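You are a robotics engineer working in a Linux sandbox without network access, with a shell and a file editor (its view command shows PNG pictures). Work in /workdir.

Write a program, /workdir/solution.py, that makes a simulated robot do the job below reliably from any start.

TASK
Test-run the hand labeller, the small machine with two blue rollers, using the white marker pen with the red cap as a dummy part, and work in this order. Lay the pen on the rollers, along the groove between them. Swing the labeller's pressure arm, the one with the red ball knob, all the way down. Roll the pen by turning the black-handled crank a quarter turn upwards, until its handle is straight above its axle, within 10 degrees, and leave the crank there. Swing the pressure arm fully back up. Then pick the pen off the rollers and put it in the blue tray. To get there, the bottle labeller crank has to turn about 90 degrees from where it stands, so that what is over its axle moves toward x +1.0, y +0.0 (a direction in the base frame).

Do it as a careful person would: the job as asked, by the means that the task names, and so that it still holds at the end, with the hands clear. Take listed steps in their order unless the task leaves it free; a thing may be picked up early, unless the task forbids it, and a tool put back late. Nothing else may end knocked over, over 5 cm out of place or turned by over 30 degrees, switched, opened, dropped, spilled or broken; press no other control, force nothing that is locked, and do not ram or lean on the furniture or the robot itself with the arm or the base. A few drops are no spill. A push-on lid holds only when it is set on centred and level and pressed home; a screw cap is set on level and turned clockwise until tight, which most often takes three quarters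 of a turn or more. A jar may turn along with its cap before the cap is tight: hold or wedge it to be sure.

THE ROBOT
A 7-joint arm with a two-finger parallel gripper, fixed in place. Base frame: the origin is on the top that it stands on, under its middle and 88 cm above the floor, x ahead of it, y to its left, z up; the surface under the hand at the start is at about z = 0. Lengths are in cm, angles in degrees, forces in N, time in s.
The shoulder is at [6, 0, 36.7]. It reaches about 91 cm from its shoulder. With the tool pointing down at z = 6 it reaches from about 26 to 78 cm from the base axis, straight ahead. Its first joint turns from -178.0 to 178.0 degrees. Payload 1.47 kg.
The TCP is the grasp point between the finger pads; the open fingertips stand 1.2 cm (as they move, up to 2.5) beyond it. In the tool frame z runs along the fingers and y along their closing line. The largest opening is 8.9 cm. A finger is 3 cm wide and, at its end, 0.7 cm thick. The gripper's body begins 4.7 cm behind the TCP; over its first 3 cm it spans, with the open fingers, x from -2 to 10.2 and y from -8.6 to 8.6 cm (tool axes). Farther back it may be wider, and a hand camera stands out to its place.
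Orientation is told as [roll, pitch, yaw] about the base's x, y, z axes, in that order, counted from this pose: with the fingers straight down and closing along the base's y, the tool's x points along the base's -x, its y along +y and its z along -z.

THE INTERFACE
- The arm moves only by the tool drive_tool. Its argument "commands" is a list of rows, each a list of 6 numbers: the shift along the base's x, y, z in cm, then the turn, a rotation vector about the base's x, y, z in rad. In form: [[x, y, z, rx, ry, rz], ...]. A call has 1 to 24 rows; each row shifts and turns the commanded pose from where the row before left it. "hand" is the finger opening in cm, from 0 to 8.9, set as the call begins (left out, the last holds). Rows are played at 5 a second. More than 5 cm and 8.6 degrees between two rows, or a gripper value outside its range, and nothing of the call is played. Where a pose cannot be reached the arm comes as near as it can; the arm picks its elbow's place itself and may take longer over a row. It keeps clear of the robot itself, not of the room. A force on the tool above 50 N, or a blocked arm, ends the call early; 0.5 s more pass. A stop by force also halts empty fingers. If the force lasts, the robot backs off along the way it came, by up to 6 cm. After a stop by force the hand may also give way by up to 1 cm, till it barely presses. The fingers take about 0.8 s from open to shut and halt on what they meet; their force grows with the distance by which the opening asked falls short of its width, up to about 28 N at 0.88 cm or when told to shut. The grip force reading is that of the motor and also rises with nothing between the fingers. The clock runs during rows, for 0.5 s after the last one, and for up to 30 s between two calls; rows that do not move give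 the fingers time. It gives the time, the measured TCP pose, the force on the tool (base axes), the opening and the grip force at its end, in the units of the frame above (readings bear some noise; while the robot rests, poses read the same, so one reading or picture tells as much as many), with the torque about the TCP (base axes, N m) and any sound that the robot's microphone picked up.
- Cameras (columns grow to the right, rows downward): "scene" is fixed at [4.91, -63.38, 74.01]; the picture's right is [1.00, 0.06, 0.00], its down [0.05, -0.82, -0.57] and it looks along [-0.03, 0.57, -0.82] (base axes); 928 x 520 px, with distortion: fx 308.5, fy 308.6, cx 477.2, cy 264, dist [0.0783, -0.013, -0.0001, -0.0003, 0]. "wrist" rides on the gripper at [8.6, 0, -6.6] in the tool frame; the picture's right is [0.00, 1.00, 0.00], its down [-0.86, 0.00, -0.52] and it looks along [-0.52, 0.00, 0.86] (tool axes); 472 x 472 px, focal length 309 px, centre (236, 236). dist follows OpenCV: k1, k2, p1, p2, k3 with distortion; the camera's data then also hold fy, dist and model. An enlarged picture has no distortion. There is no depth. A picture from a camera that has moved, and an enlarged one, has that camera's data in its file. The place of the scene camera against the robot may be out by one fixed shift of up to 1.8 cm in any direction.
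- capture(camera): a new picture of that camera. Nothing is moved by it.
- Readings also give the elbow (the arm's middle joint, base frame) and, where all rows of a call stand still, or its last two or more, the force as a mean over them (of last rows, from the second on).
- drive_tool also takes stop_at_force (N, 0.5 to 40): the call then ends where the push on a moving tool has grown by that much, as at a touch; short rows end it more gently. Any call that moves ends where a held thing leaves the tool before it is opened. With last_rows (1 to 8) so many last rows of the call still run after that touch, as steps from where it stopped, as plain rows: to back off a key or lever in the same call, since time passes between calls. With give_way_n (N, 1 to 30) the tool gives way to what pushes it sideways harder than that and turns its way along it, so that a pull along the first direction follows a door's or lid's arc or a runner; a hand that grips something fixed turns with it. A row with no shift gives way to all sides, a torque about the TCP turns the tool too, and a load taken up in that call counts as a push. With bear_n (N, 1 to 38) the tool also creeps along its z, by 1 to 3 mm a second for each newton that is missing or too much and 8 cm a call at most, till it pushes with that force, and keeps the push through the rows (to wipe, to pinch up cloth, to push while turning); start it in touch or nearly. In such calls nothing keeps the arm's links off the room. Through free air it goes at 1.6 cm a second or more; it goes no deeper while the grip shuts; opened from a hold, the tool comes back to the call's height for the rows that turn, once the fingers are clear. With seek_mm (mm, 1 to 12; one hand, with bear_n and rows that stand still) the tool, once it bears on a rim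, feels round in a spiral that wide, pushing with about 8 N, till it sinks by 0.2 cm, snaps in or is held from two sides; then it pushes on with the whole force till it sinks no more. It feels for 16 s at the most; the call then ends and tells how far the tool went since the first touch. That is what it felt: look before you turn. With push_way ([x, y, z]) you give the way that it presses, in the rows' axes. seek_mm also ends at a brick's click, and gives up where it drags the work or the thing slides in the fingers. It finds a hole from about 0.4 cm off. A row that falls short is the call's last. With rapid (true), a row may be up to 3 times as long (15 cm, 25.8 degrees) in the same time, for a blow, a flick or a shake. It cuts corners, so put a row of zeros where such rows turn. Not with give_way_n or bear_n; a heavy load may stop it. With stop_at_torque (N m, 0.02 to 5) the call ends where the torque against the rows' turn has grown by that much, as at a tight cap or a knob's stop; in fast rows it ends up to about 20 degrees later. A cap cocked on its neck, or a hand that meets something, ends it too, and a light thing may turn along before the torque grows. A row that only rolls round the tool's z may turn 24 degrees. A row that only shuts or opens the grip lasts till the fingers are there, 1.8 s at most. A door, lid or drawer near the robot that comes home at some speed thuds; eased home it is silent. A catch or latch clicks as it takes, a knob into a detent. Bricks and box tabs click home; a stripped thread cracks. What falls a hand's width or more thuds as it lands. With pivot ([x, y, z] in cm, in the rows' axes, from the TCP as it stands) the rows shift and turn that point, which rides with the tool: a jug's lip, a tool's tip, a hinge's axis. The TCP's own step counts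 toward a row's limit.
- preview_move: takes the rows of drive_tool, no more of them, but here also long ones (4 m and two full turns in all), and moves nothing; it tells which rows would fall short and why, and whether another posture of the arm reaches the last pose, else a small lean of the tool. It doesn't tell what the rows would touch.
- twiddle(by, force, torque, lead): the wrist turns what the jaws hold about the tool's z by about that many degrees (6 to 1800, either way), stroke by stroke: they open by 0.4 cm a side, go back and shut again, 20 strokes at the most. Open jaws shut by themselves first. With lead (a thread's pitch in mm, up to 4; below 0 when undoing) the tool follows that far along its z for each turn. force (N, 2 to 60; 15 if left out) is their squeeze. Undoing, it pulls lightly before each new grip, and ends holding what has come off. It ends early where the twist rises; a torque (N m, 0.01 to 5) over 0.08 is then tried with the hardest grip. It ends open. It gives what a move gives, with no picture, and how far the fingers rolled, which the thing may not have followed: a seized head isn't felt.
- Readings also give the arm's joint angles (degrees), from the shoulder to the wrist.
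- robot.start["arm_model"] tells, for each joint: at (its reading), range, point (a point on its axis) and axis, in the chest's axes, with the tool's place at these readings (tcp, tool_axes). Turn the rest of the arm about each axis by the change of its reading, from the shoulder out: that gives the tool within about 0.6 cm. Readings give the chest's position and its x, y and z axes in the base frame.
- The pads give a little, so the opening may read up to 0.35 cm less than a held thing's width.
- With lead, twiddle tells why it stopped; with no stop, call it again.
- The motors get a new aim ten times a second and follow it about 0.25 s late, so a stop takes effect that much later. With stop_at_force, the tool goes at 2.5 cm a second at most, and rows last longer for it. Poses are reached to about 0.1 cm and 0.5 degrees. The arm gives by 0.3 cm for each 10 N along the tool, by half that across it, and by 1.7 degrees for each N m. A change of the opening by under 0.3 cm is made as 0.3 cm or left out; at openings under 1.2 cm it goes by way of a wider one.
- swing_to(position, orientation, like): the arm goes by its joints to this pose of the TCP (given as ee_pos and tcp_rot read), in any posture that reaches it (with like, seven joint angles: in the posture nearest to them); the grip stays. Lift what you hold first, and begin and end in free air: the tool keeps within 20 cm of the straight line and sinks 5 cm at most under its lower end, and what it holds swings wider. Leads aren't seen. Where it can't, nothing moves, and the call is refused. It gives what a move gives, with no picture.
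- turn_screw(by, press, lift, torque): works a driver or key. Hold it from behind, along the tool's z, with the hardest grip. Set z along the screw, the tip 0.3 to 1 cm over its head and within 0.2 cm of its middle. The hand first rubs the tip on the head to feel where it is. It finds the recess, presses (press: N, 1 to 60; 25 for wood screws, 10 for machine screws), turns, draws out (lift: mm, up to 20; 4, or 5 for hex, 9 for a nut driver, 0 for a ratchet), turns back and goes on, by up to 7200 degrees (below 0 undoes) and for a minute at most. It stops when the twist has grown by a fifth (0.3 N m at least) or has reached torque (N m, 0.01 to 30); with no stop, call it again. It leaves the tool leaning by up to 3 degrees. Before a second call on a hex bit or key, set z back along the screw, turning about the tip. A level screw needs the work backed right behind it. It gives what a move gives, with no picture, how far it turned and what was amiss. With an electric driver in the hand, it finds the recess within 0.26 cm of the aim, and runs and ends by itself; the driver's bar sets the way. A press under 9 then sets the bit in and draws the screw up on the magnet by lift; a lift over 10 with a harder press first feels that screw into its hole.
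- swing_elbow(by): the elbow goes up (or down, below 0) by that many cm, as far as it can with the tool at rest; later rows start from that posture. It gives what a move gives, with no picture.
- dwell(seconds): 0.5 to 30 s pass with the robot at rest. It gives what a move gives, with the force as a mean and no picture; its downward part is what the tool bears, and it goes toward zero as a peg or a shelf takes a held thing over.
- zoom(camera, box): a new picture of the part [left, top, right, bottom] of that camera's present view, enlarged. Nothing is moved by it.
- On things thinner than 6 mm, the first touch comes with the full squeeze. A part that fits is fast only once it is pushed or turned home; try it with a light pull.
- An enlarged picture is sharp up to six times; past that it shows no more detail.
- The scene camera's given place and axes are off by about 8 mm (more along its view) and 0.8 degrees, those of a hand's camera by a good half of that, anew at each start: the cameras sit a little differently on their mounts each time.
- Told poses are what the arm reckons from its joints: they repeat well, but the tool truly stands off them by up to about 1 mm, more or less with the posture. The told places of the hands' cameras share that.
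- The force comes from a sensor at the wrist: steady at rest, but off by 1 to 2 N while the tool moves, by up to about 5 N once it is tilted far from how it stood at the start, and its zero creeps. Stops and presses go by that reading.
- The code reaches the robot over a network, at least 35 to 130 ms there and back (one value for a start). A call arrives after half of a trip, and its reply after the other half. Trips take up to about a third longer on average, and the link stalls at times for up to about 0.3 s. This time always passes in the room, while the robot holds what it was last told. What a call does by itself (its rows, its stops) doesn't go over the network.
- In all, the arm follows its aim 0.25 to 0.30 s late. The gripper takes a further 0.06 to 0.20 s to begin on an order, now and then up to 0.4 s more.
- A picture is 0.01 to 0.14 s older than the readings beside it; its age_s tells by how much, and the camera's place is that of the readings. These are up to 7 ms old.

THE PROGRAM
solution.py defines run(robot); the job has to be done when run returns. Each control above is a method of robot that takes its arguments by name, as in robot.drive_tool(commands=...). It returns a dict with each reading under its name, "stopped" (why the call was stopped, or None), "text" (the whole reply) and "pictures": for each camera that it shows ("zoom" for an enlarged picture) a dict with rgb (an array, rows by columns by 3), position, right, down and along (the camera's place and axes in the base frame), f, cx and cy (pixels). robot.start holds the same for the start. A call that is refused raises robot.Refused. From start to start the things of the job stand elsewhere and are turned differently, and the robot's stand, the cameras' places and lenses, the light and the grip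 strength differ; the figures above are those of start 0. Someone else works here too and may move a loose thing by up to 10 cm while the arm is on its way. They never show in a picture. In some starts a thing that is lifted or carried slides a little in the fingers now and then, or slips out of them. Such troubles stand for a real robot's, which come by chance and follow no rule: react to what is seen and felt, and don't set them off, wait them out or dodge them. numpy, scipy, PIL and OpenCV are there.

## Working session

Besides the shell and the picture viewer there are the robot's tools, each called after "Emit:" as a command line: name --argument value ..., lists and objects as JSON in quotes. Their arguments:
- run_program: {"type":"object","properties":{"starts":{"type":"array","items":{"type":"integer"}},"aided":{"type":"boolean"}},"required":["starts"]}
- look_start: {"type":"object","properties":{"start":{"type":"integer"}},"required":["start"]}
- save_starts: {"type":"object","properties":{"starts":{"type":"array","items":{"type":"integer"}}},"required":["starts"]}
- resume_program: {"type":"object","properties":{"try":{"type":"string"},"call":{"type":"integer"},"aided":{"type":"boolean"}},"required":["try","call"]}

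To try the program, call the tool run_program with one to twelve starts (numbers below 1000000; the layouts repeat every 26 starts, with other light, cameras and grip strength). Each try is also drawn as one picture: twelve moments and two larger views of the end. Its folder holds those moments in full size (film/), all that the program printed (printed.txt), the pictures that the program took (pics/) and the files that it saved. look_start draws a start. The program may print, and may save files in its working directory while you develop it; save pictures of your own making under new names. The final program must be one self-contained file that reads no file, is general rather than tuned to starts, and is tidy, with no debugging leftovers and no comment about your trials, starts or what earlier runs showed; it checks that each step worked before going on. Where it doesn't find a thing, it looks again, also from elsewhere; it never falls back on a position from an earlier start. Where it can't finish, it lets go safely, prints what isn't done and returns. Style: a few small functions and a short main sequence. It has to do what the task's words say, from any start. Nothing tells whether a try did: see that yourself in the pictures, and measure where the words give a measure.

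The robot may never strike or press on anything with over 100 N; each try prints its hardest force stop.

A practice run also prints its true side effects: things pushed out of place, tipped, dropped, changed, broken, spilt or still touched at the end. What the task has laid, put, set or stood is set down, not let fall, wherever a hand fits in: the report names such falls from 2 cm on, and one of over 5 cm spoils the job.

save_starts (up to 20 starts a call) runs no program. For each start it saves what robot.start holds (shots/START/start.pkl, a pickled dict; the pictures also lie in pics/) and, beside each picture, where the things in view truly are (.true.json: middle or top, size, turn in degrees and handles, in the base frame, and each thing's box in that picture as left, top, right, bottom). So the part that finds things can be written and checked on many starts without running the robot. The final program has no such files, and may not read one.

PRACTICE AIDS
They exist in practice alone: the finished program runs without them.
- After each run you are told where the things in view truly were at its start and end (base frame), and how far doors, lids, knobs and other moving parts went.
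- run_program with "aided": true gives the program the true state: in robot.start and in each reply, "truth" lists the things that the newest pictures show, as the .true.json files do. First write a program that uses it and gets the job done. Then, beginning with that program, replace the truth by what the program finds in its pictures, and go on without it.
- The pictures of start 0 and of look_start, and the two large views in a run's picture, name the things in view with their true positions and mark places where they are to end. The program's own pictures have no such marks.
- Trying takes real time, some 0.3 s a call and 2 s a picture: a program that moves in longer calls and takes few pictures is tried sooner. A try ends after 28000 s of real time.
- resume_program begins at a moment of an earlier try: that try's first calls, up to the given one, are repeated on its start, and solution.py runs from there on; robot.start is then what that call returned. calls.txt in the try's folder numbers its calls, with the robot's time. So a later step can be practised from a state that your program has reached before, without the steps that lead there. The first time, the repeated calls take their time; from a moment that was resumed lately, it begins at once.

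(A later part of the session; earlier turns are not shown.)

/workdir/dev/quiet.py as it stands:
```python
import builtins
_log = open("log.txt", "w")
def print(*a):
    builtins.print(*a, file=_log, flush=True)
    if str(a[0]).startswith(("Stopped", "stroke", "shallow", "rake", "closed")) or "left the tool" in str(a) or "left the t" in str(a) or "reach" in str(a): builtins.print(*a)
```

View /workdir/runs/077_start1002/film.png

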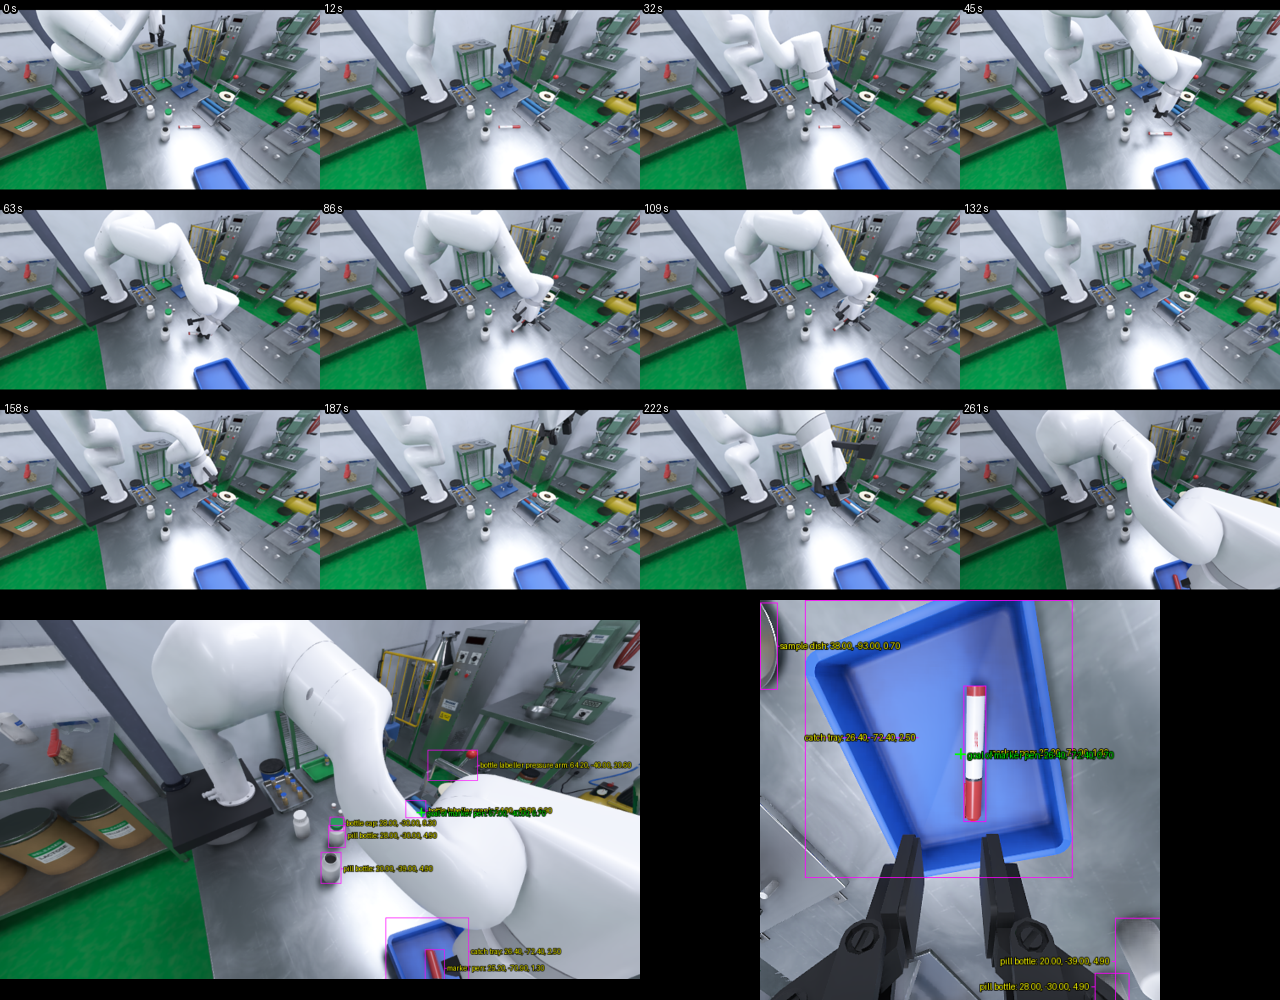

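```bash
cd /workdir && sh build.sh final && wc -l solution.py && grep -n "DBG" solution.py | head; awk 'length>120' solution.py | head; python -m pyflakes solution.py 2>&1 | head; cat build.sh; sed -n 1,420p solution.py
```

```text
1040 solution.py
python3.13: No module named pyflakes
cat src/a_head.py src/b_vision.py src/c_arm.py src/d_job.py src/e_take.py > solution.py
if [ "$1" = final ]; then sed -i '/# DBG$/d' solution.py; fi
if [ "$1" = quiet ]; then cat dev/quiet.py >> solution.py; fi
python -m py_compile solution.py
"""Test-run of the hand labeller with the marker pen as a dummy part.

The labeller's frame lies on the bench under the middle of the rollers: u points to the
machine's back, v along the rollers away from the crank, z up. Units are cm, degrees and N.
"""
from collections import namedtuple
from contextlib import suppress
from functools import partial
from itertools import product

import cv2
import numpy as np
from scipy.optimize import least_squares
from scipy.spatial.transform import Rotation

U, V, UP = np.eye(3)

SHOULDER = np.array([6.0, 0.0, 36.7])
ARM_SPAN, HAND_LENGTH, WRIST_OFFSET = 64.9, 24.7, 7.6
CAMERA = np.array([8.6, 0.0, -6.6])
FINGERTIP, PAD_HALF_WIDTH = 2.48, 1.5
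HUB_RADIUS, HUB_HEIGHT = 35.0, 45.0
SWING_RADIUS, SWING_HEIGHT = 62.0, 47.0
# Joint angles for a tool that faces outward. With the elbow out, the motors have more strength left for lifting.
ELBOW_UP, ELBOW_OUT = np.array([[0, 5, 0, 108, 0, 30, 0], [-72, 25, 88, 105, -52, 42, 32]], float)

ROLLER_U, ROLLER_Z, ROLLER_RADIUS, ROLLER_END = 2.07, 6.0, 1.33, 6.8
GROOVE, LEDGE = np.array([0.0, 0.0, 6.78]), np.array([3.3, 0.0, 7.85])
LEVER_PIVOT, LEVER_KNOB = np.array([7.2, 0.0, 13.4]), np.array([3.7, 0.0, 11.0])
KNOB_RADIUS, LEVER_UP, LEVER_DOWN = 1.3, 0.0, 85.0
KNOB_IN_PADS, LEVER_LEAD = np.array([-0.45, 0.0, 0.4]), 26.0
CRANK_AXLE, CRANK_HANDLE = np.array([-2.07, -14.5, 6.0]), np.array([-4.5, 0.0, 0.0])
HANDLE_WIDTH, CRANK_UP = 2.24, 90.0
PEN_RADIUS, PEN_END, PEN_ON_PLATE, PEN_ON_ROLLERS = 0.87, 6.75, 1.67, 7.9
CAP, PLUG, RED_RADIUS = (2.03, 6.55), (-6.0, -6.75), 0.82
TRAY_RIM = 5.0

# Solid parts as boxes, each from its lowest to its highest corner, in their own frames.
MACHINE = np.array([
    [[-3.4, -7.0, 4.6], [3.4, 7.0, 7.3]],
    [[-5.5, 7.0, 0.0], [8.5, 7.7, 7.5]],
    [[-5.5, -7.7, 0.0], [8.5, -7.0, 7.5]],
    [[-7.7, -16.3, 4.8], [-1.0, -7.7, 7.2]],
    [[-3.2, -16.3, 4.8], [-1.0, -9.5, 11.7]],
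    [[5.9, -8.2, 18.5], [13.0, 8.2, 26.0]],
    [[5.9, 6.8, 0.0], [13.0, 8.2, 22.0]],
    [[5.9, -8.2, 0.0], [13.0, -6.8, 22.0]]])
TRAY_WALLS = np.array([
    [[9.3, -8.5, 0.0], [11.0, 8.5, 5.0]], [[-11.0, -8.5, 0.0], [-9.3, 8.5, 5.0]],
    [[-11.0, 6.8, 0.0], [11.0, 8.5, 5.0]], [[-11.0, -8.5, 0.0], [11.0, -6.8, 5.0]]])

RED, ROLLER_BLUE, TRAY_BLUE = (-12, 12), (200, 214), (215, 232)

Pen = namedtuple("Pen", "centre axis")


class Trouble(Exception):
    """A step cannot go on."""


class OutOfReach(Trouble):
    """The arm fell short of a pose."""


class Dropped(Trouble):
    """The pen has left the fingers."""


# ---------------------------------------------------------------- geometry

def turn(axis, degrees):
    return Rotation.from_rotvec(np.radians(degrees) * np.asarray(axis)).as_matrix()


def wrap(degrees):
    return (degrees + 180) % 360 - 180


def bearing(vector):
    return np.degrees(np.arctan2(vector[1], vector[0]))


def unit(vector):
    return vector / np.linalg.norm(vector, axis=-1, keepdims=True)


def tool(heading, lean=0.0):
    """Fingers down, the camera's side towards `heading`, the fingers leaning to that side."""
    return turn(UP, heading) @ turn(V, -lean) @ np.diag([1.0, -1.0, -1.0])


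def reachable(position, axes, margin=1.5):
    wrist = position - HAND_LENGTH * axes[:, 2] - SHOULDER
    across = np.linalg.norm(np.cross(wrist, axes[:, 2])) - WRIST_OFFSET
    return np.hypot(wrist @ axes[:, 2], across) < ARM_SPAN - margin


def leaned_out(axes, target, offset):
    """The pose that has the tool's point `offset` at `target`, leaned outward as reach demands."""
    hinge = unit(np.cross(target - SHOULDER, UP))
    for degrees in range(0, 46, 3):
        leaned = turn(hinge, degrees) @ axes
        if reachable(target - leaned @ offset, leaned):
            return target - leaned @ offset, leaned
    raise Trouble("the place is out of reach")


def viewpoint(target, axes, distance):
    """The pose from which the wrist camera sees `target` well clear of the fingers."""
    return leaned_out(axes, target, CAMERA + distance * np.array([-0.4, 0.0, 0.92]))


def to_polar(position, axes):
    """A pose as radius, azimuth, height, spin against the radius, and swing out of plumb."""
    hinge = np.cross(-UP, axes[:, 2])
    swing = hinge / np.sinc(np.arccos(np.clip(-axes[2, 2], -1, 1)) / np.pi)
    heading = bearing(Rotation.from_rotvec(-swing).apply(axes[:, 0]))
    out = position - SHOULDER
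    return np.r_[np.hypot(*out[:2]), bearing(out), position[2], wrap(heading - bearing(out)), swing]


def from_polar(polar):
    radius, azimuth, height, spin = polar[:4]
    position = turn(UP, azimuth) @ [radius, 0, height] + SHOULDER * [1, 1, 0]
    return position, Rotation.from_rotvec(polar[4:]).as_matrix() @ tool(azimuth + spin)


def polar_path(stations):
    """Poses a row apart that lead from the first polar station through the others."""
    poses = []
    for start, end in zip(stations, stations[1:]):
        change = np.abs(end - start)
        length = np.hypot(change[0], change[2]) + np.radians(change[1]) * max(start[0], end[0])
        angle = abs((end - start)[[1, 3]].sum()) + np.degrees(np.linalg.norm(change[4:]))
        count = int(max(length / 3.9, angle / 7.4)) + 1
        poses += [from_polar(polar) for polar in np.linspace(start, end, count + 1)[1:]]
    return poses


class Frame:
    """A place on the bench with a yaw."""

    def __init__(self, x, y, yaw):
        self.origin, self.yaw, self.axes = np.array([x, y, 0.0]), yaw, turn(UP, yaw)
        self.azimuth = bearing(self.origin - SHOULDER)

    def point(self, local):
        return self.origin + np.asarray(local) @ self.axes.T

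    def local(self, point):
        return (point - self.origin) @ self.axes

    def meets(self, boxes, points, margin=0.4):
        local = self.local(points)[:, None]
        return ((local > boxes[:, 0] - margin) & (local < boxes[:, 1] + margin)).all(axis=2).any()


def grid(xs, ys, zs):
    return np.stack(np.meshgrid(xs, ys, zs, indexing="ij"), axis=-1).reshape(-1, 3)


def hand_points(position, axes):
    """Points on the nearly shut hand, all but its fingertips."""
    fingers = [grid([-1.5, 0, 1.5], [-y, y], z) for y, z in
               ((2.5, 0.5), (2.8, -0.7), (3.8, -2.2), (4.9, -3.5), (5.6, -4.8), (6.3, -6), (6.3, -8.5))]
    body = grid([-3.7, 0, 3.7], [-5.3, 0, 5.3], [-6.5, -9, -12, -15])
    camera = grid([6, 7.5, 9, 10.5], [-2.3, 0, 2.3], -6.3)
    return position + np.concatenate(fingers + [body, camera, grid(-5.5, [-2, 2], -8)]) @ axes.T


def knob_at(angle):
    return LEVER_PIVOT + turn(V, -angle) @ LEVER_KNOB


def handle_at(angle):
    return CRANK_AXLE + turn(V, angle) @ CRANK_HANDLE


# ---------------------------------------------------------------- pictures

class View:
    """A white-balanced picture and its camera, corrected by `mount` (shift, then turn)."""

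    def __init__(self, picture, mount=np.zeros(6)):
        self.told = np.array(picture["position"]), np.stack(
            [picture["right"], picture["down"], picture["along"]], axis=1)
        self.focal, self.middle = picture["f"], np.array([picture["cx"], picture["cy"]]) - 0.5
        self.lens = picture.get("dist", np.zeros(2))[:2]
        self.remount(mount)
        rgb = cv2.GaussianBlur(picture["rgb"].astype(np.float32) / 255, (0, 0), 0.6)
        high, low = rgb.max(axis=2), rgb.min(axis=2)
        grey = rgb[(high - low < 0.3 * high) & (high > 0.2) & (high < 0.96)]
        if len(grey) > 500:
            rgb /= np.median(grey / grey.mean(axis=1, keepdims=True), axis=0)
        self.hue, self.saturation, self.value = cv2.split(cv2.cvtColor(rgb, cv2.COLOR_RGB2HSV))

    def remount(self, mount):
        position, axes = self.told
        self.position = position + axes @ mount[:3]
        self.axes = axes @ Rotation.from_rotvec(mount[3:], degrees=True).as_matrix()

    def mask(self, colour):
        hue_fits = (self.hue - colour[0]) % 360 < colour[1] - colour[0]
        return (hue_fits & (self.saturation > 0.33) & (self.value > 0.1)).astype(np.uint8)

    def rays(self, pixels):
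        flat = (pixels - self.middle) / self.focal
        return unit(np.c_[flat, np.ones(len(flat))] @ self.axes.T)

    def sample(self, image, points):
        """The image's values where the points show, NaN where they are out of view."""
        local = (points - self.position) @ self.axes
        flat = local[..., :2] / np.maximum(local[..., 2:], 0.01)
        square = (flat ** 2).sum(axis=-1, keepdims=True)
        bent = flat * (1 + self.lens[0] * square + self.lens[1] * square ** 2)
        column, row = np.moveaxis(np.rint(bent * self.focal + self.middle), -1, 0)
        seen = (square[..., 0] < 4.5) & (column >= 0) & (row >= 0)
        seen &= (column < image.shape[1]) & (row < image.shape[0])
        values = np.full(seen.shape, np.nan)
        values[seen] = image[row[seen].astype(int), column[seen].astype(int)]
        return values

    def outline(self, colour, near, radius):
        """Pixels on the edge of that colour, within `radius` of the point `near`."""
        mask = cv2.morphologyEx(self.mask(colour), cv2.MORPH_OPEN, np.ones((3, 3), np.uint8))
        contours, _ = cv2.findContours(mask, cv2.RETR_EXTERNAL, cv2.CHAIN_APPROX_NONE)
        pixels = np.concatenate([np.zeros((0, 1, 2)), *contours])[:, 0]
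        inside = ((pixels > 1) & (pixels < np.array(mask.shape[::-1]) - 2)).all(axis=1)
        away = np.linalg.norm(np.cross(self.rays(pixels), near - self.position), axis=1)
        return pixels[inside & (away < radius)]


def patches(view, colour, height, smallest, largest):
    """Middles of the patches of that colour and area (cm2) on a level plane round the robot."""
    cell, line = 0.4, np.arange(-100, 100, 0.4)
    plane = view.sample(view.mask(colour), grid(line + SHOULDER[0], line, height)) > 0
    plane = cv2.morphologyEx(plane.reshape(len(line), -1).astype(np.uint8), cv2.MORPH_CLOSE,
                             np.ones((5, 5), np.uint8))
    _, _, stats, middles = cv2.connectedComponentsWithStats(plane)
    return [middle[::-1] * cell + line[0] + SHOULDER[:2]
            for area, middle in zip(stats[1:, cv2.CC_STAT_AREA] * cell ** 2, middles[1:])
            if smallest < area < largest]


def best_match(view, marks, around, span, step, yaws):
    """The score and frame at which the marks (image, points, weight) agree best with the view."""
    line = np.arange(-span, span + step / 2, step)
    places = grid(around[0] + line, around[1] + line, 0)
    scores = np.zeros((len(yaws), len(places)))
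    for row, yaw in zip(scores, yaws):
        for image, points, weight in marks:
            values = view.sample(image, places[:, None] + points @ turn(UP, yaw).T)
            row += weight * np.nan_to_num(values).mean(axis=1)
    best_yaw, best_place = np.unravel_index(scores.argmax(), scores.shape)
    return scores.max(), Frame(*places[best_place, :2], yaws[best_yaw])


def soft(mask, sigma=1.0):
    return cv2.GaussianBlur(mask.astype(np.float32), (0, 0), sigma)


def halo(mask, pixels):
    """1 on the mask, fading within some pixels of it."""
    return np.exp(-np.minimum(cv2.distanceTransform(1 - mask, cv2.DIST_L2, 3) / pixels, 5) ** 2)


def roller_marks(view):
    blue, along = soft(view.mask(ROLLER_BLUE)), np.linspace(-6, 6, 7)
    rollers = grid([-2.5, -1.7, 1.7, 2.5], along, ROLLER_Z + 0.3)
    around = np.r_[grid([-2, 2], [-8.5, 8.5], ROLLER_Z), grid([-5.5, 5.5], [-4, 0, 4], ROLLER_Z)]
    return [(blue, rollers, 1.0), (blue, around, -1.0), (blue, grid(0, along, ROLLER_Z), -0.1)]


def spot_labeller(view):
    """Rough frames of a pair of blue rollers with a red knob behind it, the likeliest first."""
    marks = roller_marks(view) + [(halo(view.mask(RED), 4), knob_at(LEVER_UP)[None], 0.5)]
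    found = [best_match(view, marks, middle, 4, 0.8, np.arange(0, 360, 4))
             for middle in patches(view, ROLLER_BLUE, ROLLER_Z, 25, 260)]
    return [frame for score, frame in sorted(found, key=lambda f: -f[0]) if score > 1.02]


def spot_tray(view, least=0.4):
    """Frames of blue rectangles of the tray's size of which at least that share shows, the likeliest first."""
    blue = soft(view.mask(TRAY_BLUE), 2)
    inside = grid(np.linspace(-10, 10, 7), np.linspace(-7.5, 7.5, 5), TRAY_RIM)
    around = np.r_[grid([-13.5, 13.5], [-8, -4, 0, 4, 8], TRAY_RIM),
                   grid([-10, -5, 0, 5, 10], [-11, 11], TRAY_RIM)]
    marks = [(blue, inside, 1.0), (blue, around, -1.0)]
    found = [best_match(view, marks, middle, 7, 0.7, np.arange(0, 180, 5))
             for middle in patches(view, TRAY_BLUE, TRAY_RIM, 150, 800)]
    return [frame for score, frame in sorted(found, key=lambda f: -f[0]) if score > least]


def spot_pen(view):
    """Level pens on the bench or as high as the rollers, told by cap and plug, the likeliest first."""
    red, found = view.mask(RED), []
    for height in (PEN_RADIUS, PEN_ON_ROLLERS):
        beside = np.r_[grid([-6, -3, 0, 3, 6], [-2.5, 2.5], height), grid([-8, -4.5, 1, 8], 0, height)]
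        marks = [(soft(red), grid(np.linspace(2.5, 6.1, 5), [-0.4, 0.4], height), 1.0),
                 (soft(red), beside, -2.0), (halo(red, 1.5), grid(-6.35, 0, height), 0.5)]
        for middle in patches(view, RED, height, 3, 30):
            score, frame = best_match(view, marks, middle, 6, 0.4, np.arange(0, 360, 4))
            found.append((score, Pen(frame.point(height * UP), frame.axes[:, 0])))
    return [pen for score, pen in sorted(found, key=lambda f: -f[0]) if score > 1.1]


def miss_cylinder(view, rays, start, end, radius):
    """How far each ray passes outside a cylinder's coat, or its end face at `end`; below 0 inside."""
    axis, offset = unit(end - start), view.position - start
    cosine = rays @ axis
    across = rays - cosine[:, None] * axis
    sine = np.linalg.norm(across, axis=1)
    sideways = np.abs(np.cross(across, axis) @ offset) / sine
    along = offset @ axis - cosine * (across @ offset) / sine ** 2
    slant = cosine / sine * np.sqrt(np.maximum(radius ** 2 - sideways ** 2, 0))
    beyond = np.maximum(slant - along, along - np.abs(slant) - np.linalg.norm(end - start))
    return np.maximum(sideways - radius, beyond * sine)


def fit_edges(misses, spread):
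    """Offsets of about `spread` that bring the edges onto a model, and the share that fits."""
    def residuals(x, scale):
        miss = misses(x * spread) / scale
        return np.r_[miss / np.sqrt(1 + miss ** 2), x]

    x = np.zeros(len(spread))
    for scale in (0.6, 0.25, 0.1):
        x = least_squares(residuals, x, args=(scale,), max_nfev=25).x
    left = np.abs(misses(x * spread))
    return x * spread, (left < 0.15).sum() / max(len(left), 100)


def fit_labeller(views, frame):
    """The labeller's frame and the wrist camera's mounting error from views of the rollers."""
    edges = [view.outline(ROLLER_BLUE, frame.point(GROOVE), 9) for view in views]

    def moved(x):
        return Frame(*(frame.origin[:2] + x[:2]), frame.yaw + x[2])

    def misses(x):
        rollers = [moved(x).point(grid(u, [-ROLLER_END - x[3], ROLLER_END + x[3]], ROLLER_Z))
                   for u in (-ROLLER_U, ROLLER_U)]
        result = []
        for view, pixels in zip(views, edges):
            view.remount(x[5:])
            rays = view.rays(pixels)
            result.append(np.minimum(*[miss_cylinder(view, rays, *ends, ROLLER_RADIUS + x[4])
                                       for ends in rollers]))
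        return np.concatenate(result)

    x, share = fit_edges(misses, np.r_[2, 2, 5, 0.03, 0.03, [0.3] * 3, [0.2] * 3])
    return (moved(x), x[5:]) if share > 0.55 else (None, None)


def fit_pen(view, pen):
    """The pen near a guess, from the outlines of its cap and plug; None if it isn't there."""
    edges = [view.rays(view.outline(RED, pen.centre + np.mean(part) * pen.axis, radius))
             for part, radius in ((CAP, 4.2), (PLUG, 3.0))]
    side = unit(np.cross(UP, pen.axis))

    def moved(x):
        return Pen(pen.centre + x[:3], unit(pen.axis + x[3] * side + x[4] * UP))

    def misses(x):
        centre, axis = moved(x)
        return np.concatenate([miss_cylinder(view, rays, *(centre + np.outer(part, axis)), RED_RADIUS)
                               for rays, part in zip(edges, (CAP, PLUG))])

    if min(map(len, edges)) < 15:
        return None
    x, share = fit_edges(misses, np.array([1, 1, 0.3, 0.2, 0.05]))
    return moved(x) if share > 0.5 else None


def clutter(view, pen):
    """An image that is high near the outlines of all things but the pen and the half-open fingers."""
    shade = cv2.GaussianBlur(np.clip(view.value * 255, 0, 255).astype(np.uint8), (0, 0), 1.5)
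    edges = cv2.Canny(shade, 28, 70) > 0
    pixels = np.argwhere(edges)[:, ::-1]
    right, down = ((pixels - view.middle) / view.focal).T
    ends = pen.centre + np.outer([-PEN_END, PEN_END], pen.axis)
    edges[edges] = (miss_cylinder(view, view.rays(pixels), *ends, PEN_RADIUS) > 1) & (
        (down < 0.05) | (np.abs(right) > 0.22 + 1.1 * down))
    return halo(edges.astype(np.uint8), 14)


def lever_angle(view, labeller):
    """The pressure arm's angle, from where the red knob shows on its arc; None if unseen."""
    angles = np.arange(LEVER_UP - 10, LEVER_DOWN + 10, 0.5)
    knobs = labeller.point([knob_at(angle) for angle in angles])
    rays = view.rays(view.outline(RED, labeller.point(knob_at(LEVER_DOWN / 2)), 11))
    misses = np.linalg.norm(np.cross(rays[:, None], knobs - view.position), axis=2) - KNOB_RADIUS
    votes = np.exp(-(misses / 0.2) ** 2).sum(axis=0)
    girth = 2 * np.pi * KNOB_RADIUS * view.focal / np.linalg.norm(knobs - view.position, axis=1)
    return angles[votes.argmax()] if (votes / girth).max() > 0.25 else None


def crank_angle(view, labeller, expected):
    """The crank's angle above level, from where its black handle stands out; None if unseen."""
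    angles = np.arange(-25, 125, 1.0)
    grips = labeller.point([handle_at(angle) + grid(0, [-0.8, -0.3, 0.2], 0) for angle in angles])
    sideways = unit(np.cross(labeller.axes[:, 1], grips - view.position))

    def shade(*offsets):
        return np.mean([view.sample(view.value, grips + offset * sideways) for offset in offsets], axis=(0, 2))

    outside = np.minimum(shade(-1.2, -1.35), shade(1.2, 1.35))
    contrast = np.nan_to_num(1 - shade(-1.0, -0.85, -0.4, 0.4, 0.85, 1.0) / (outside + 0.01))
    best = np.argmax(np.convolve(contrast, np.ones(3) / 3, "same") - 0.01 * np.minimum(abs(angles - expected), 10))
    return angles[best] if contrast[best] > 0.22 else None


# ---------------------------------------------------------------- the arm

class Arm:
    """The robot with its latest readings, the pose last asked of it and the pen it holds, in tool axes."""

    def __init__(self, robot):
        self.robot, self.mount, self.held = robot, np.zeros(6), None
        self.read(robot.start)
```

```bash
cd /workdir && sed -n 420,740p solution.py
```

```text
        self.read(robot.start)
        self.aim = self.position, self.axes

    def read(self, reply):
        self.position = np.array(reply["ee_pos"], float)
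        self.axes = Rotation.from_euler("xyz", reply["tcp_rot"], degrees=True).as_matrix() @ tool(180)
        self.force, self.gap, self.joints = np.array(reply["ft_force"]), reply["finger_gap"], reply["joint angles"]

    def look(self, camera="wrist"):
        picture = self.robot.capture(camera=camera)["pictures"][camera]
        return View(picture, self.mount if camera == "wrist" else np.zeros(6))

    def corner(self, across=0.0):
        """Where the pads' lowest corner is, `across` along the closing line."""
        return self.position + self.axes @ [-PAD_HALF_WIDTH, across, FINGERTIP]

    def grip(self, opening):
        self.read(self.robot.drive_tool(commands=[[0] * 6] * 2, hand=opening))

    def pinch(self, pen):
        """Shut the fingers on that pen; whether they have it."""
        self.grip(0)
        if 1.35 < self.gap < 2.15:
            self.held = Pen((pen.centre - self.position) @ self.axes, pen.axis @ self.axes)
        return self.held is not None

    def release(self):
        self.held = None
        self.grip(2.7)

    def follow(self, poses, step=4.0, degrees=7.5, pressing=False, **options):
        """Drive through the poses; False if a touch (stop_at_force) ended the move.

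        While `pressing` the arm is bent, so rows count from its aim instead of from its pose.
        """
        position, axes = self.aim if pressing else (self.position, self.axes)
        rows = []
        for next_position, next_axes in poses:
            shift = next_position - position
            twist = Rotation.from_matrix(next_axes @ axes.T).as_rotvec()
            count = int(max(np.linalg.norm(shift) / step, np.degrees(np.linalg.norm(twist)) / degrees)) + 1
            rows += [(np.r_[shift, twist] / count).tolist()] * count
            position, axes = next_position, next_axes
        rows.append([0] * 6)
        self.aim = position, axes
        for first in range(0, len(rows), 24):
            reply = self.robot.drive_tool(commands=rows[first:first + 24], **options)
            self.read(reply)
            if reply["stopped"] or "out of reach" in reply["text"]:
                self.aim = self.position, self.axes
                if "left the tool" in (reply["stopped"] or ""):
                    self.held = None
                    raise Dropped("what was held left the fingers")
                if reply["stopped"] and "stop_at_force" in options:
                    return False
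                raise Trouble(reply["stopped"]) if reply["stopped"] else OutOfReach("a pose is out of reach")
        return True

    def move(self, position, axes=None, **options):
        return self.follow([(position, self.axes if axes is None else axes)], **options)

    def swing(self, azimuth, axes, posture=ELBOW_UP):
        """Rise clear of the machines, and there turn the tool and take a known posture in small swings."""
        position = from_polar(np.r_[SWING_RADIUS, azimuth, SWING_HEIGHT, 0, 0, 0, 0])[0]
        with suppress(OutOfReach):
            self.move(position)
        goal = to_polar(position, axes)
        like = posture + [azimuth, 0, 0, 0, 0, 0, -goal[3]]
        for polar, joints in zip(np.linspace(self.polar(), goal, 4)[1:], np.linspace(self.joints, like, 4)[1:]):
            position, axes = from_polar(polar)
            angles = Rotation.from_matrix(axes @ tool(180).T).as_euler("xyz", degrees=True)
            with suppress(self.robot.Refused):
                reply = self.robot.swing_to(position=position.tolist(), orientation=angles.tolist(),
                                            like=joints.tolist())
                self.read(reply)
                if reply["stopped"]:
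                    raise Trouble(reply["stopped"])

    def polar(self):
        polar = to_polar(self.position, self.axes)
        if abs(polar[3]) > 150 and polar[3] * self.joints[6] > 0:
            polar[3] -= 360 * np.sign(polar[3])
        return polar

    def sweep(self, stations, **options):
        """Drive round the base through polar stations, elbow up; unwind the joints if one runs out."""
        if 55 < abs(self.joints[2]) < 100:
            with suppress(self.robot.Refused):
                self.read(self.robot.swing_elbow(by=15))
        try:
            self.follow(polar_path([self.polar(), *stations]), **options)
        except OutOfReach:
            self.swing(self.polar()[1], tool(self.polar()[1], 20))
            self.follow(polar_path([self.polar(), *stations]), **options)

    def travel(self, position, axes, **options):
        self.sweep([to_polar(position, axes)], **options)

    def via_hub(self, goal, **options):
        """Draw in, swing round high and close to the base, and reach out to the polar `goal`."""
        hubs = [np.r_[HUB_RADIUS, polar[1], HUB_HEIGHT, polar[3], 0, 0, 0] for polar in (self.polar(), goal)]
        self.sweep(hubs + [goal], **options)

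    def approach(self, position, axes, **options):
        """Go to a pose in free air: straight on if it is near, else by way of the hub."""
        if np.linalg.norm(position - self.position) < 32:
            self.travel(position, axes, **options)
        else:
            self.via_hub(to_polar(position, axes), **options)


def survey(arm, poses=()):
    """Pictures from where the arm is, from the poses given, then from all round the base."""
    yield arm.look()
    yield arm.look("scene")
    for pose in poses:
        arm.approach(*pose)
        yield arm.look()
    _, azimuth, _, spin = arm.polar()[:4]
    ring = sorted(range(-105, 106, 30), key=lambda a: abs(a - azimuth))
    for (spin, lean), azimuth in product([(np.copysign(155, spin), 0), (0, 40)], ring):
        position = from_polar(np.r_[HUB_RADIUS + lean / 4, azimuth, HUB_HEIGHT, 0, 0, 0, 0])[0]
        with suppress(Trouble):
            arm.via_hub(to_polar(position, tool(azimuth + spin, lean)))
        yield arm.look()
        yield arm.look("scene")


# ---------------------------------------------------------------- finding things

def in_the_open(labeller, point, front=-15):
    """Whether the point is on the free part of the bench, before the row of machines."""
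    return labeller.local(point)[0] < front and 22 < np.hypot(*(point - SHOULDER)[:2]) < 88


def far_side(labeller):
    """The heading along the rollers that points away from the robot."""
    return labeller.yaw - np.copysign(90, labeller.local(SHOULDER)[1])


def measure_labeller(arm, labeller):
    """Look at the rollers from three sides, which also calibrates the wrist camera."""
    sideways = turn(labeller.axes[:, 1], -15) @ tool(far_side(labeller), 12)
    views = []
    for axes in (tool(labeller.yaw + 180, -15), sideways, tool(labeller.yaw, 40)):
        pose = viewpoint(labeller.point(GROOVE), axes, 30)
        if not views:
            arm.via_hub(np.r_[HUB_RADIUS, labeller.azimuth, HUB_HEIGHT, arm.polar()[3], 0, 0, 0], hand=6)
            arm.swing(labeller.azimuth, pose[1])
        arm.travel(*pose)
        views.append(arm.look())
        if len(views) == 1:
            yaws = labeller.yaw + np.arange(-14, 15, 2)
            _, labeller = best_match(views[0], roller_marks(views[0]), labeller.origin, 6, 0.5, yaws)
        labeller, mount = fit_labeller(views, labeller)
        if labeller is None:
            return None
    arm.mount = mount
    return labeller


def find_labeller(arm):
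    for view in survey(arm):
        for rough in spot_labeller(view)[:1]:
            labeller = measure_labeller(arm, rough)
            if labeller:
                return labeller
    raise Trouble("the labeller was not found")


def find_tray(arm, labeller):
    for view in survey(arm):
        for rough in [tray for tray in spot_tray(view) if in_the_open(labeller, tray.origin)][:1]:
            arm.via_hub(to_polar(*viewpoint(rough.point(TRAY_RIM * UP), tool(rough.azimuth, 35), 45)))
            for tray in spot_tray(arm.look(), least=0.85):
                if np.linalg.norm(tray.origin - rough.origin) < 16:
                    return tray
    raise Trouble("the tray was not found")


def by_the_rollers(labeller, point):
    return np.all(np.abs(labeller.local(point)[:2]) < [7, 9])


def likely_pens(view, labeller):
    """The pens in the view that lie before the machines, or on or under the rollers."""
    return [pen for pen in spot_pen(view) if by_the_rollers(labeller, pen.centre)
            or pen.centre[2] < TRAY_RIM and in_the_open(labeller, pen.centre, front=-4)]


def find_pen(arm, labeller):
    """Spot the pen, then measure it from close by; the pen and that view."""
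    from_above = turn(labeller.axes[:, 1], -12) @ tool(far_side(labeller), 15)
    from_front = viewpoint(labeller.point([-4, 0, PEN_ON_PLATE]), tool(labeller.yaw + 180, -35), 30)
    for view in survey(arm, [viewpoint(labeller.point([-14, 0, 0]), from_above, 42), from_front]):
        for guess in likely_pens(view, labeller)[:1]:
            hidden = by_the_rollers(labeller, guess.centre) and guess.centre[2] < ROLLER_Z
            arm.approach(*(from_front if hidden else viewpoint(guess.centre, from_above, 32)), hand=3)
            close = arm.look()
            for pen in likely_pens(close, labeller):
                pen = fit_pen(close, pen)
                if pen:
                    return pen, close
    raise Trouble("the pen was not found")


def lies_at(pen, labeller, place):
    near = np.all(np.abs(labeller.local(pen.centre) - place) < [0.7, 0.8, 0.8])
    return near and abs(pen.axis @ labeller.axes[:, 1]) > np.cos(np.radians(7))


def pen_lying_at(view, labeller, place):
    """The pen, if it lies along the rollers at that place of the labeller, either way round."""
    for way in (1, -1):
        pen = fit_pen(view, Pen(labeller.point(place), way * labeller.axes[:, 1]))
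        if pen and lies_at(pen, labeller, place):
            return pen
    return None


# ---------------------------------------------------------------- taking the pen

def corner_pose(point, axes, across=0.0):
    """The pose that puts the pads' lowest corner, `across` along the closing line, at `point`."""
    return point - axes @ [-PAD_HALF_WIDTH, across, FINGERTIP], axes


def pinch_pose(centre, axes):
    """The pose that has a level pen with this centre just within the pads' lowest corner."""
    along = unit(np.cross(UP, axes[:, 1]) * np.sign(np.cross(UP, axes[:, 1]) @ axes[:, 0]))
    down = np.cross(along, axes[:, 1])
    return corner_pose(centre + (0.65 - 0.9 * abs(axes[2, 1])) * down - along, axes)


def groove_lean(labeller, least):
    """The smallest lean along the rollers at which the groove is in reach."""
    for lean in range(least, 41, 2):
        if reachable(*pinch_pose(labeller.point(GROOVE), tool(far_side(labeller), lean))):
            return lean
    raise Trouble("the rollers are out of reach")


def held_pen(arm):
    """Where the pen now is in the fingers, in the base frame."""
    pen = fit_pen(arm.look(), Pen(arm.position + arm.axes @ arm.held.centre, arm.axes @ arm.held.axis))
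    if arm.gap < 1.0:
        arm.held = None
        raise Dropped("the pen is not in the fingers")
    if pen:
        arm.held = Pen((pen.centre - arm.position) @ arm.axes, pen.axis @ arm.axes)
    return Pen(arm.position + arm.axes @ arm.held.centre, arm.axes @ arm.held.axis)


def pen_points(pen):
    return pen.centre + np.outer(np.linspace(-PEN_END, PEN_END, 7), pen.axis)


def before_rollers(labeller, axes, height=11.5):
    """A pose in front of the rollers, from which the hand gets in under the pressure arm."""
    return pinch_pose(labeller.point([-9, 0, height]), axes)


def back_out(arm, labeller, height):
    """Leave the rollers to the front, then rise."""
    front = arm.position - labeller.axes[:, 0] * max(0, labeller.local(arm.position)[0] + 8)
    arm.follow([(front, arm.axes), (np.r_[front[:2], height], arm.axes)], step=2.5)


def grasp_pose(pen, lean, camera_at_cap, roll, shift):
    """A pinch on the lying pen, rolled about it and shifted along it."""
    azimuth = bearing(pen.centre - SHOULDER)
    centre = pen.centre if pen.centre[2] > 1.2 else np.r_[pen.centre[:2], PEN_RADIUS]
    heading = azimuth + np.clip(wrap(bearing(pen.axis) + 180 * (not camera_at_cap) - azimuth), -168, 168)
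    return pinch_pose(centre + shift * pen.axis, turn(turn(UP, heading) @ U, roll) @ tool(heading, lean))


def plan_grasp(pen, view, labeller, solids, failed):
    """The plainest grasp in reach that keeps off the solids (frame, boxes) and whatever else the view shows.

    If it can, it holds the pen so that the cap will point away from the crank.
    """
    lean, crowding = groove_lean(labeller, least=10), clutter(view, pen)
    costs = {}
    for at_cap, roll, shift in product((True, False), range(-24, 25, 4), (0, -1.5, 1.5, -3, 3, -4.5)):
        position, axes = grasp_pose(pen, lean, at_cap, roll, shift)
        hand = hand_points(position, axes)
        path = np.concatenate([hand - back * axes[:, 2] for back in range(0, 12, 2)])
        low = hand[(hand[:, 2] < 10.5) & (labeller.local(hand)[:, 0] < -21)]
        if reachable(position, axes, 1.0) and not any(frame.meets(boxes, path) for frame, boxes in solids):
            costs[lean, at_cap, roll, shift] = (
                abs(roll) + 2 * abs(shift) + 9 * (at_cap != (far_side(labeller) > labeller.yaw))
                + 4 * np.nansum(view.sample(crowding, low))
                + 30 * sum(np.linalg.norm(position - 7 * axes[:, 2] - place) < 2 for place in failed))
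    return min(costs, key=costs.get, default=None)


def pick_up(arm, labeller, pen, grasp):
    """Come down on the pen, looking again on the way; pinch and lift it unless it has gone or the hand touches."""
    position, axes = grasp_pose(pen, *grasp)
    above = position - 13 * axes[:, 2]
    arm.sweep([to_polar(above + 3 * UP, axes), to_polar(above, axes)], hand=3)
    for back in (3, 0):
        seen = fit_pen(arm.look(), pen)
        if seen is None or np.linalg.norm(seen.centre - pen.centre) > 2 or seen.axis @ pen.axis < 0.95:
            break
        position, axes = grasp_pose(seen, *grasp)
        if not arm.move(position - back * axes[:, 2], axes, step=0.5, stop_at_force=5):
            break
    else:
        if arm.pinch(seen):
            if labeller.meets(MACHINE, pen_points(seen) + 4 * UP, 1.5):
                arm.move(arm.position + labeller.axes @ [-7, 0, 0.7], step=1)
            arm.move(arm.position + max(3, 11.5 - pen.centre[2]) * unit(UP - axes[:, 2]), step=2)
            return
        arm.grip(3)
    arm.move(above)


def tips_pose(labeller, u, z, tilt, ahead=0.0):
    """The pose, tilted to the front, whose fingertips are at u and z, `ahead` of their middle."""
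    lean = groove_lean(labeller, least=0)
```

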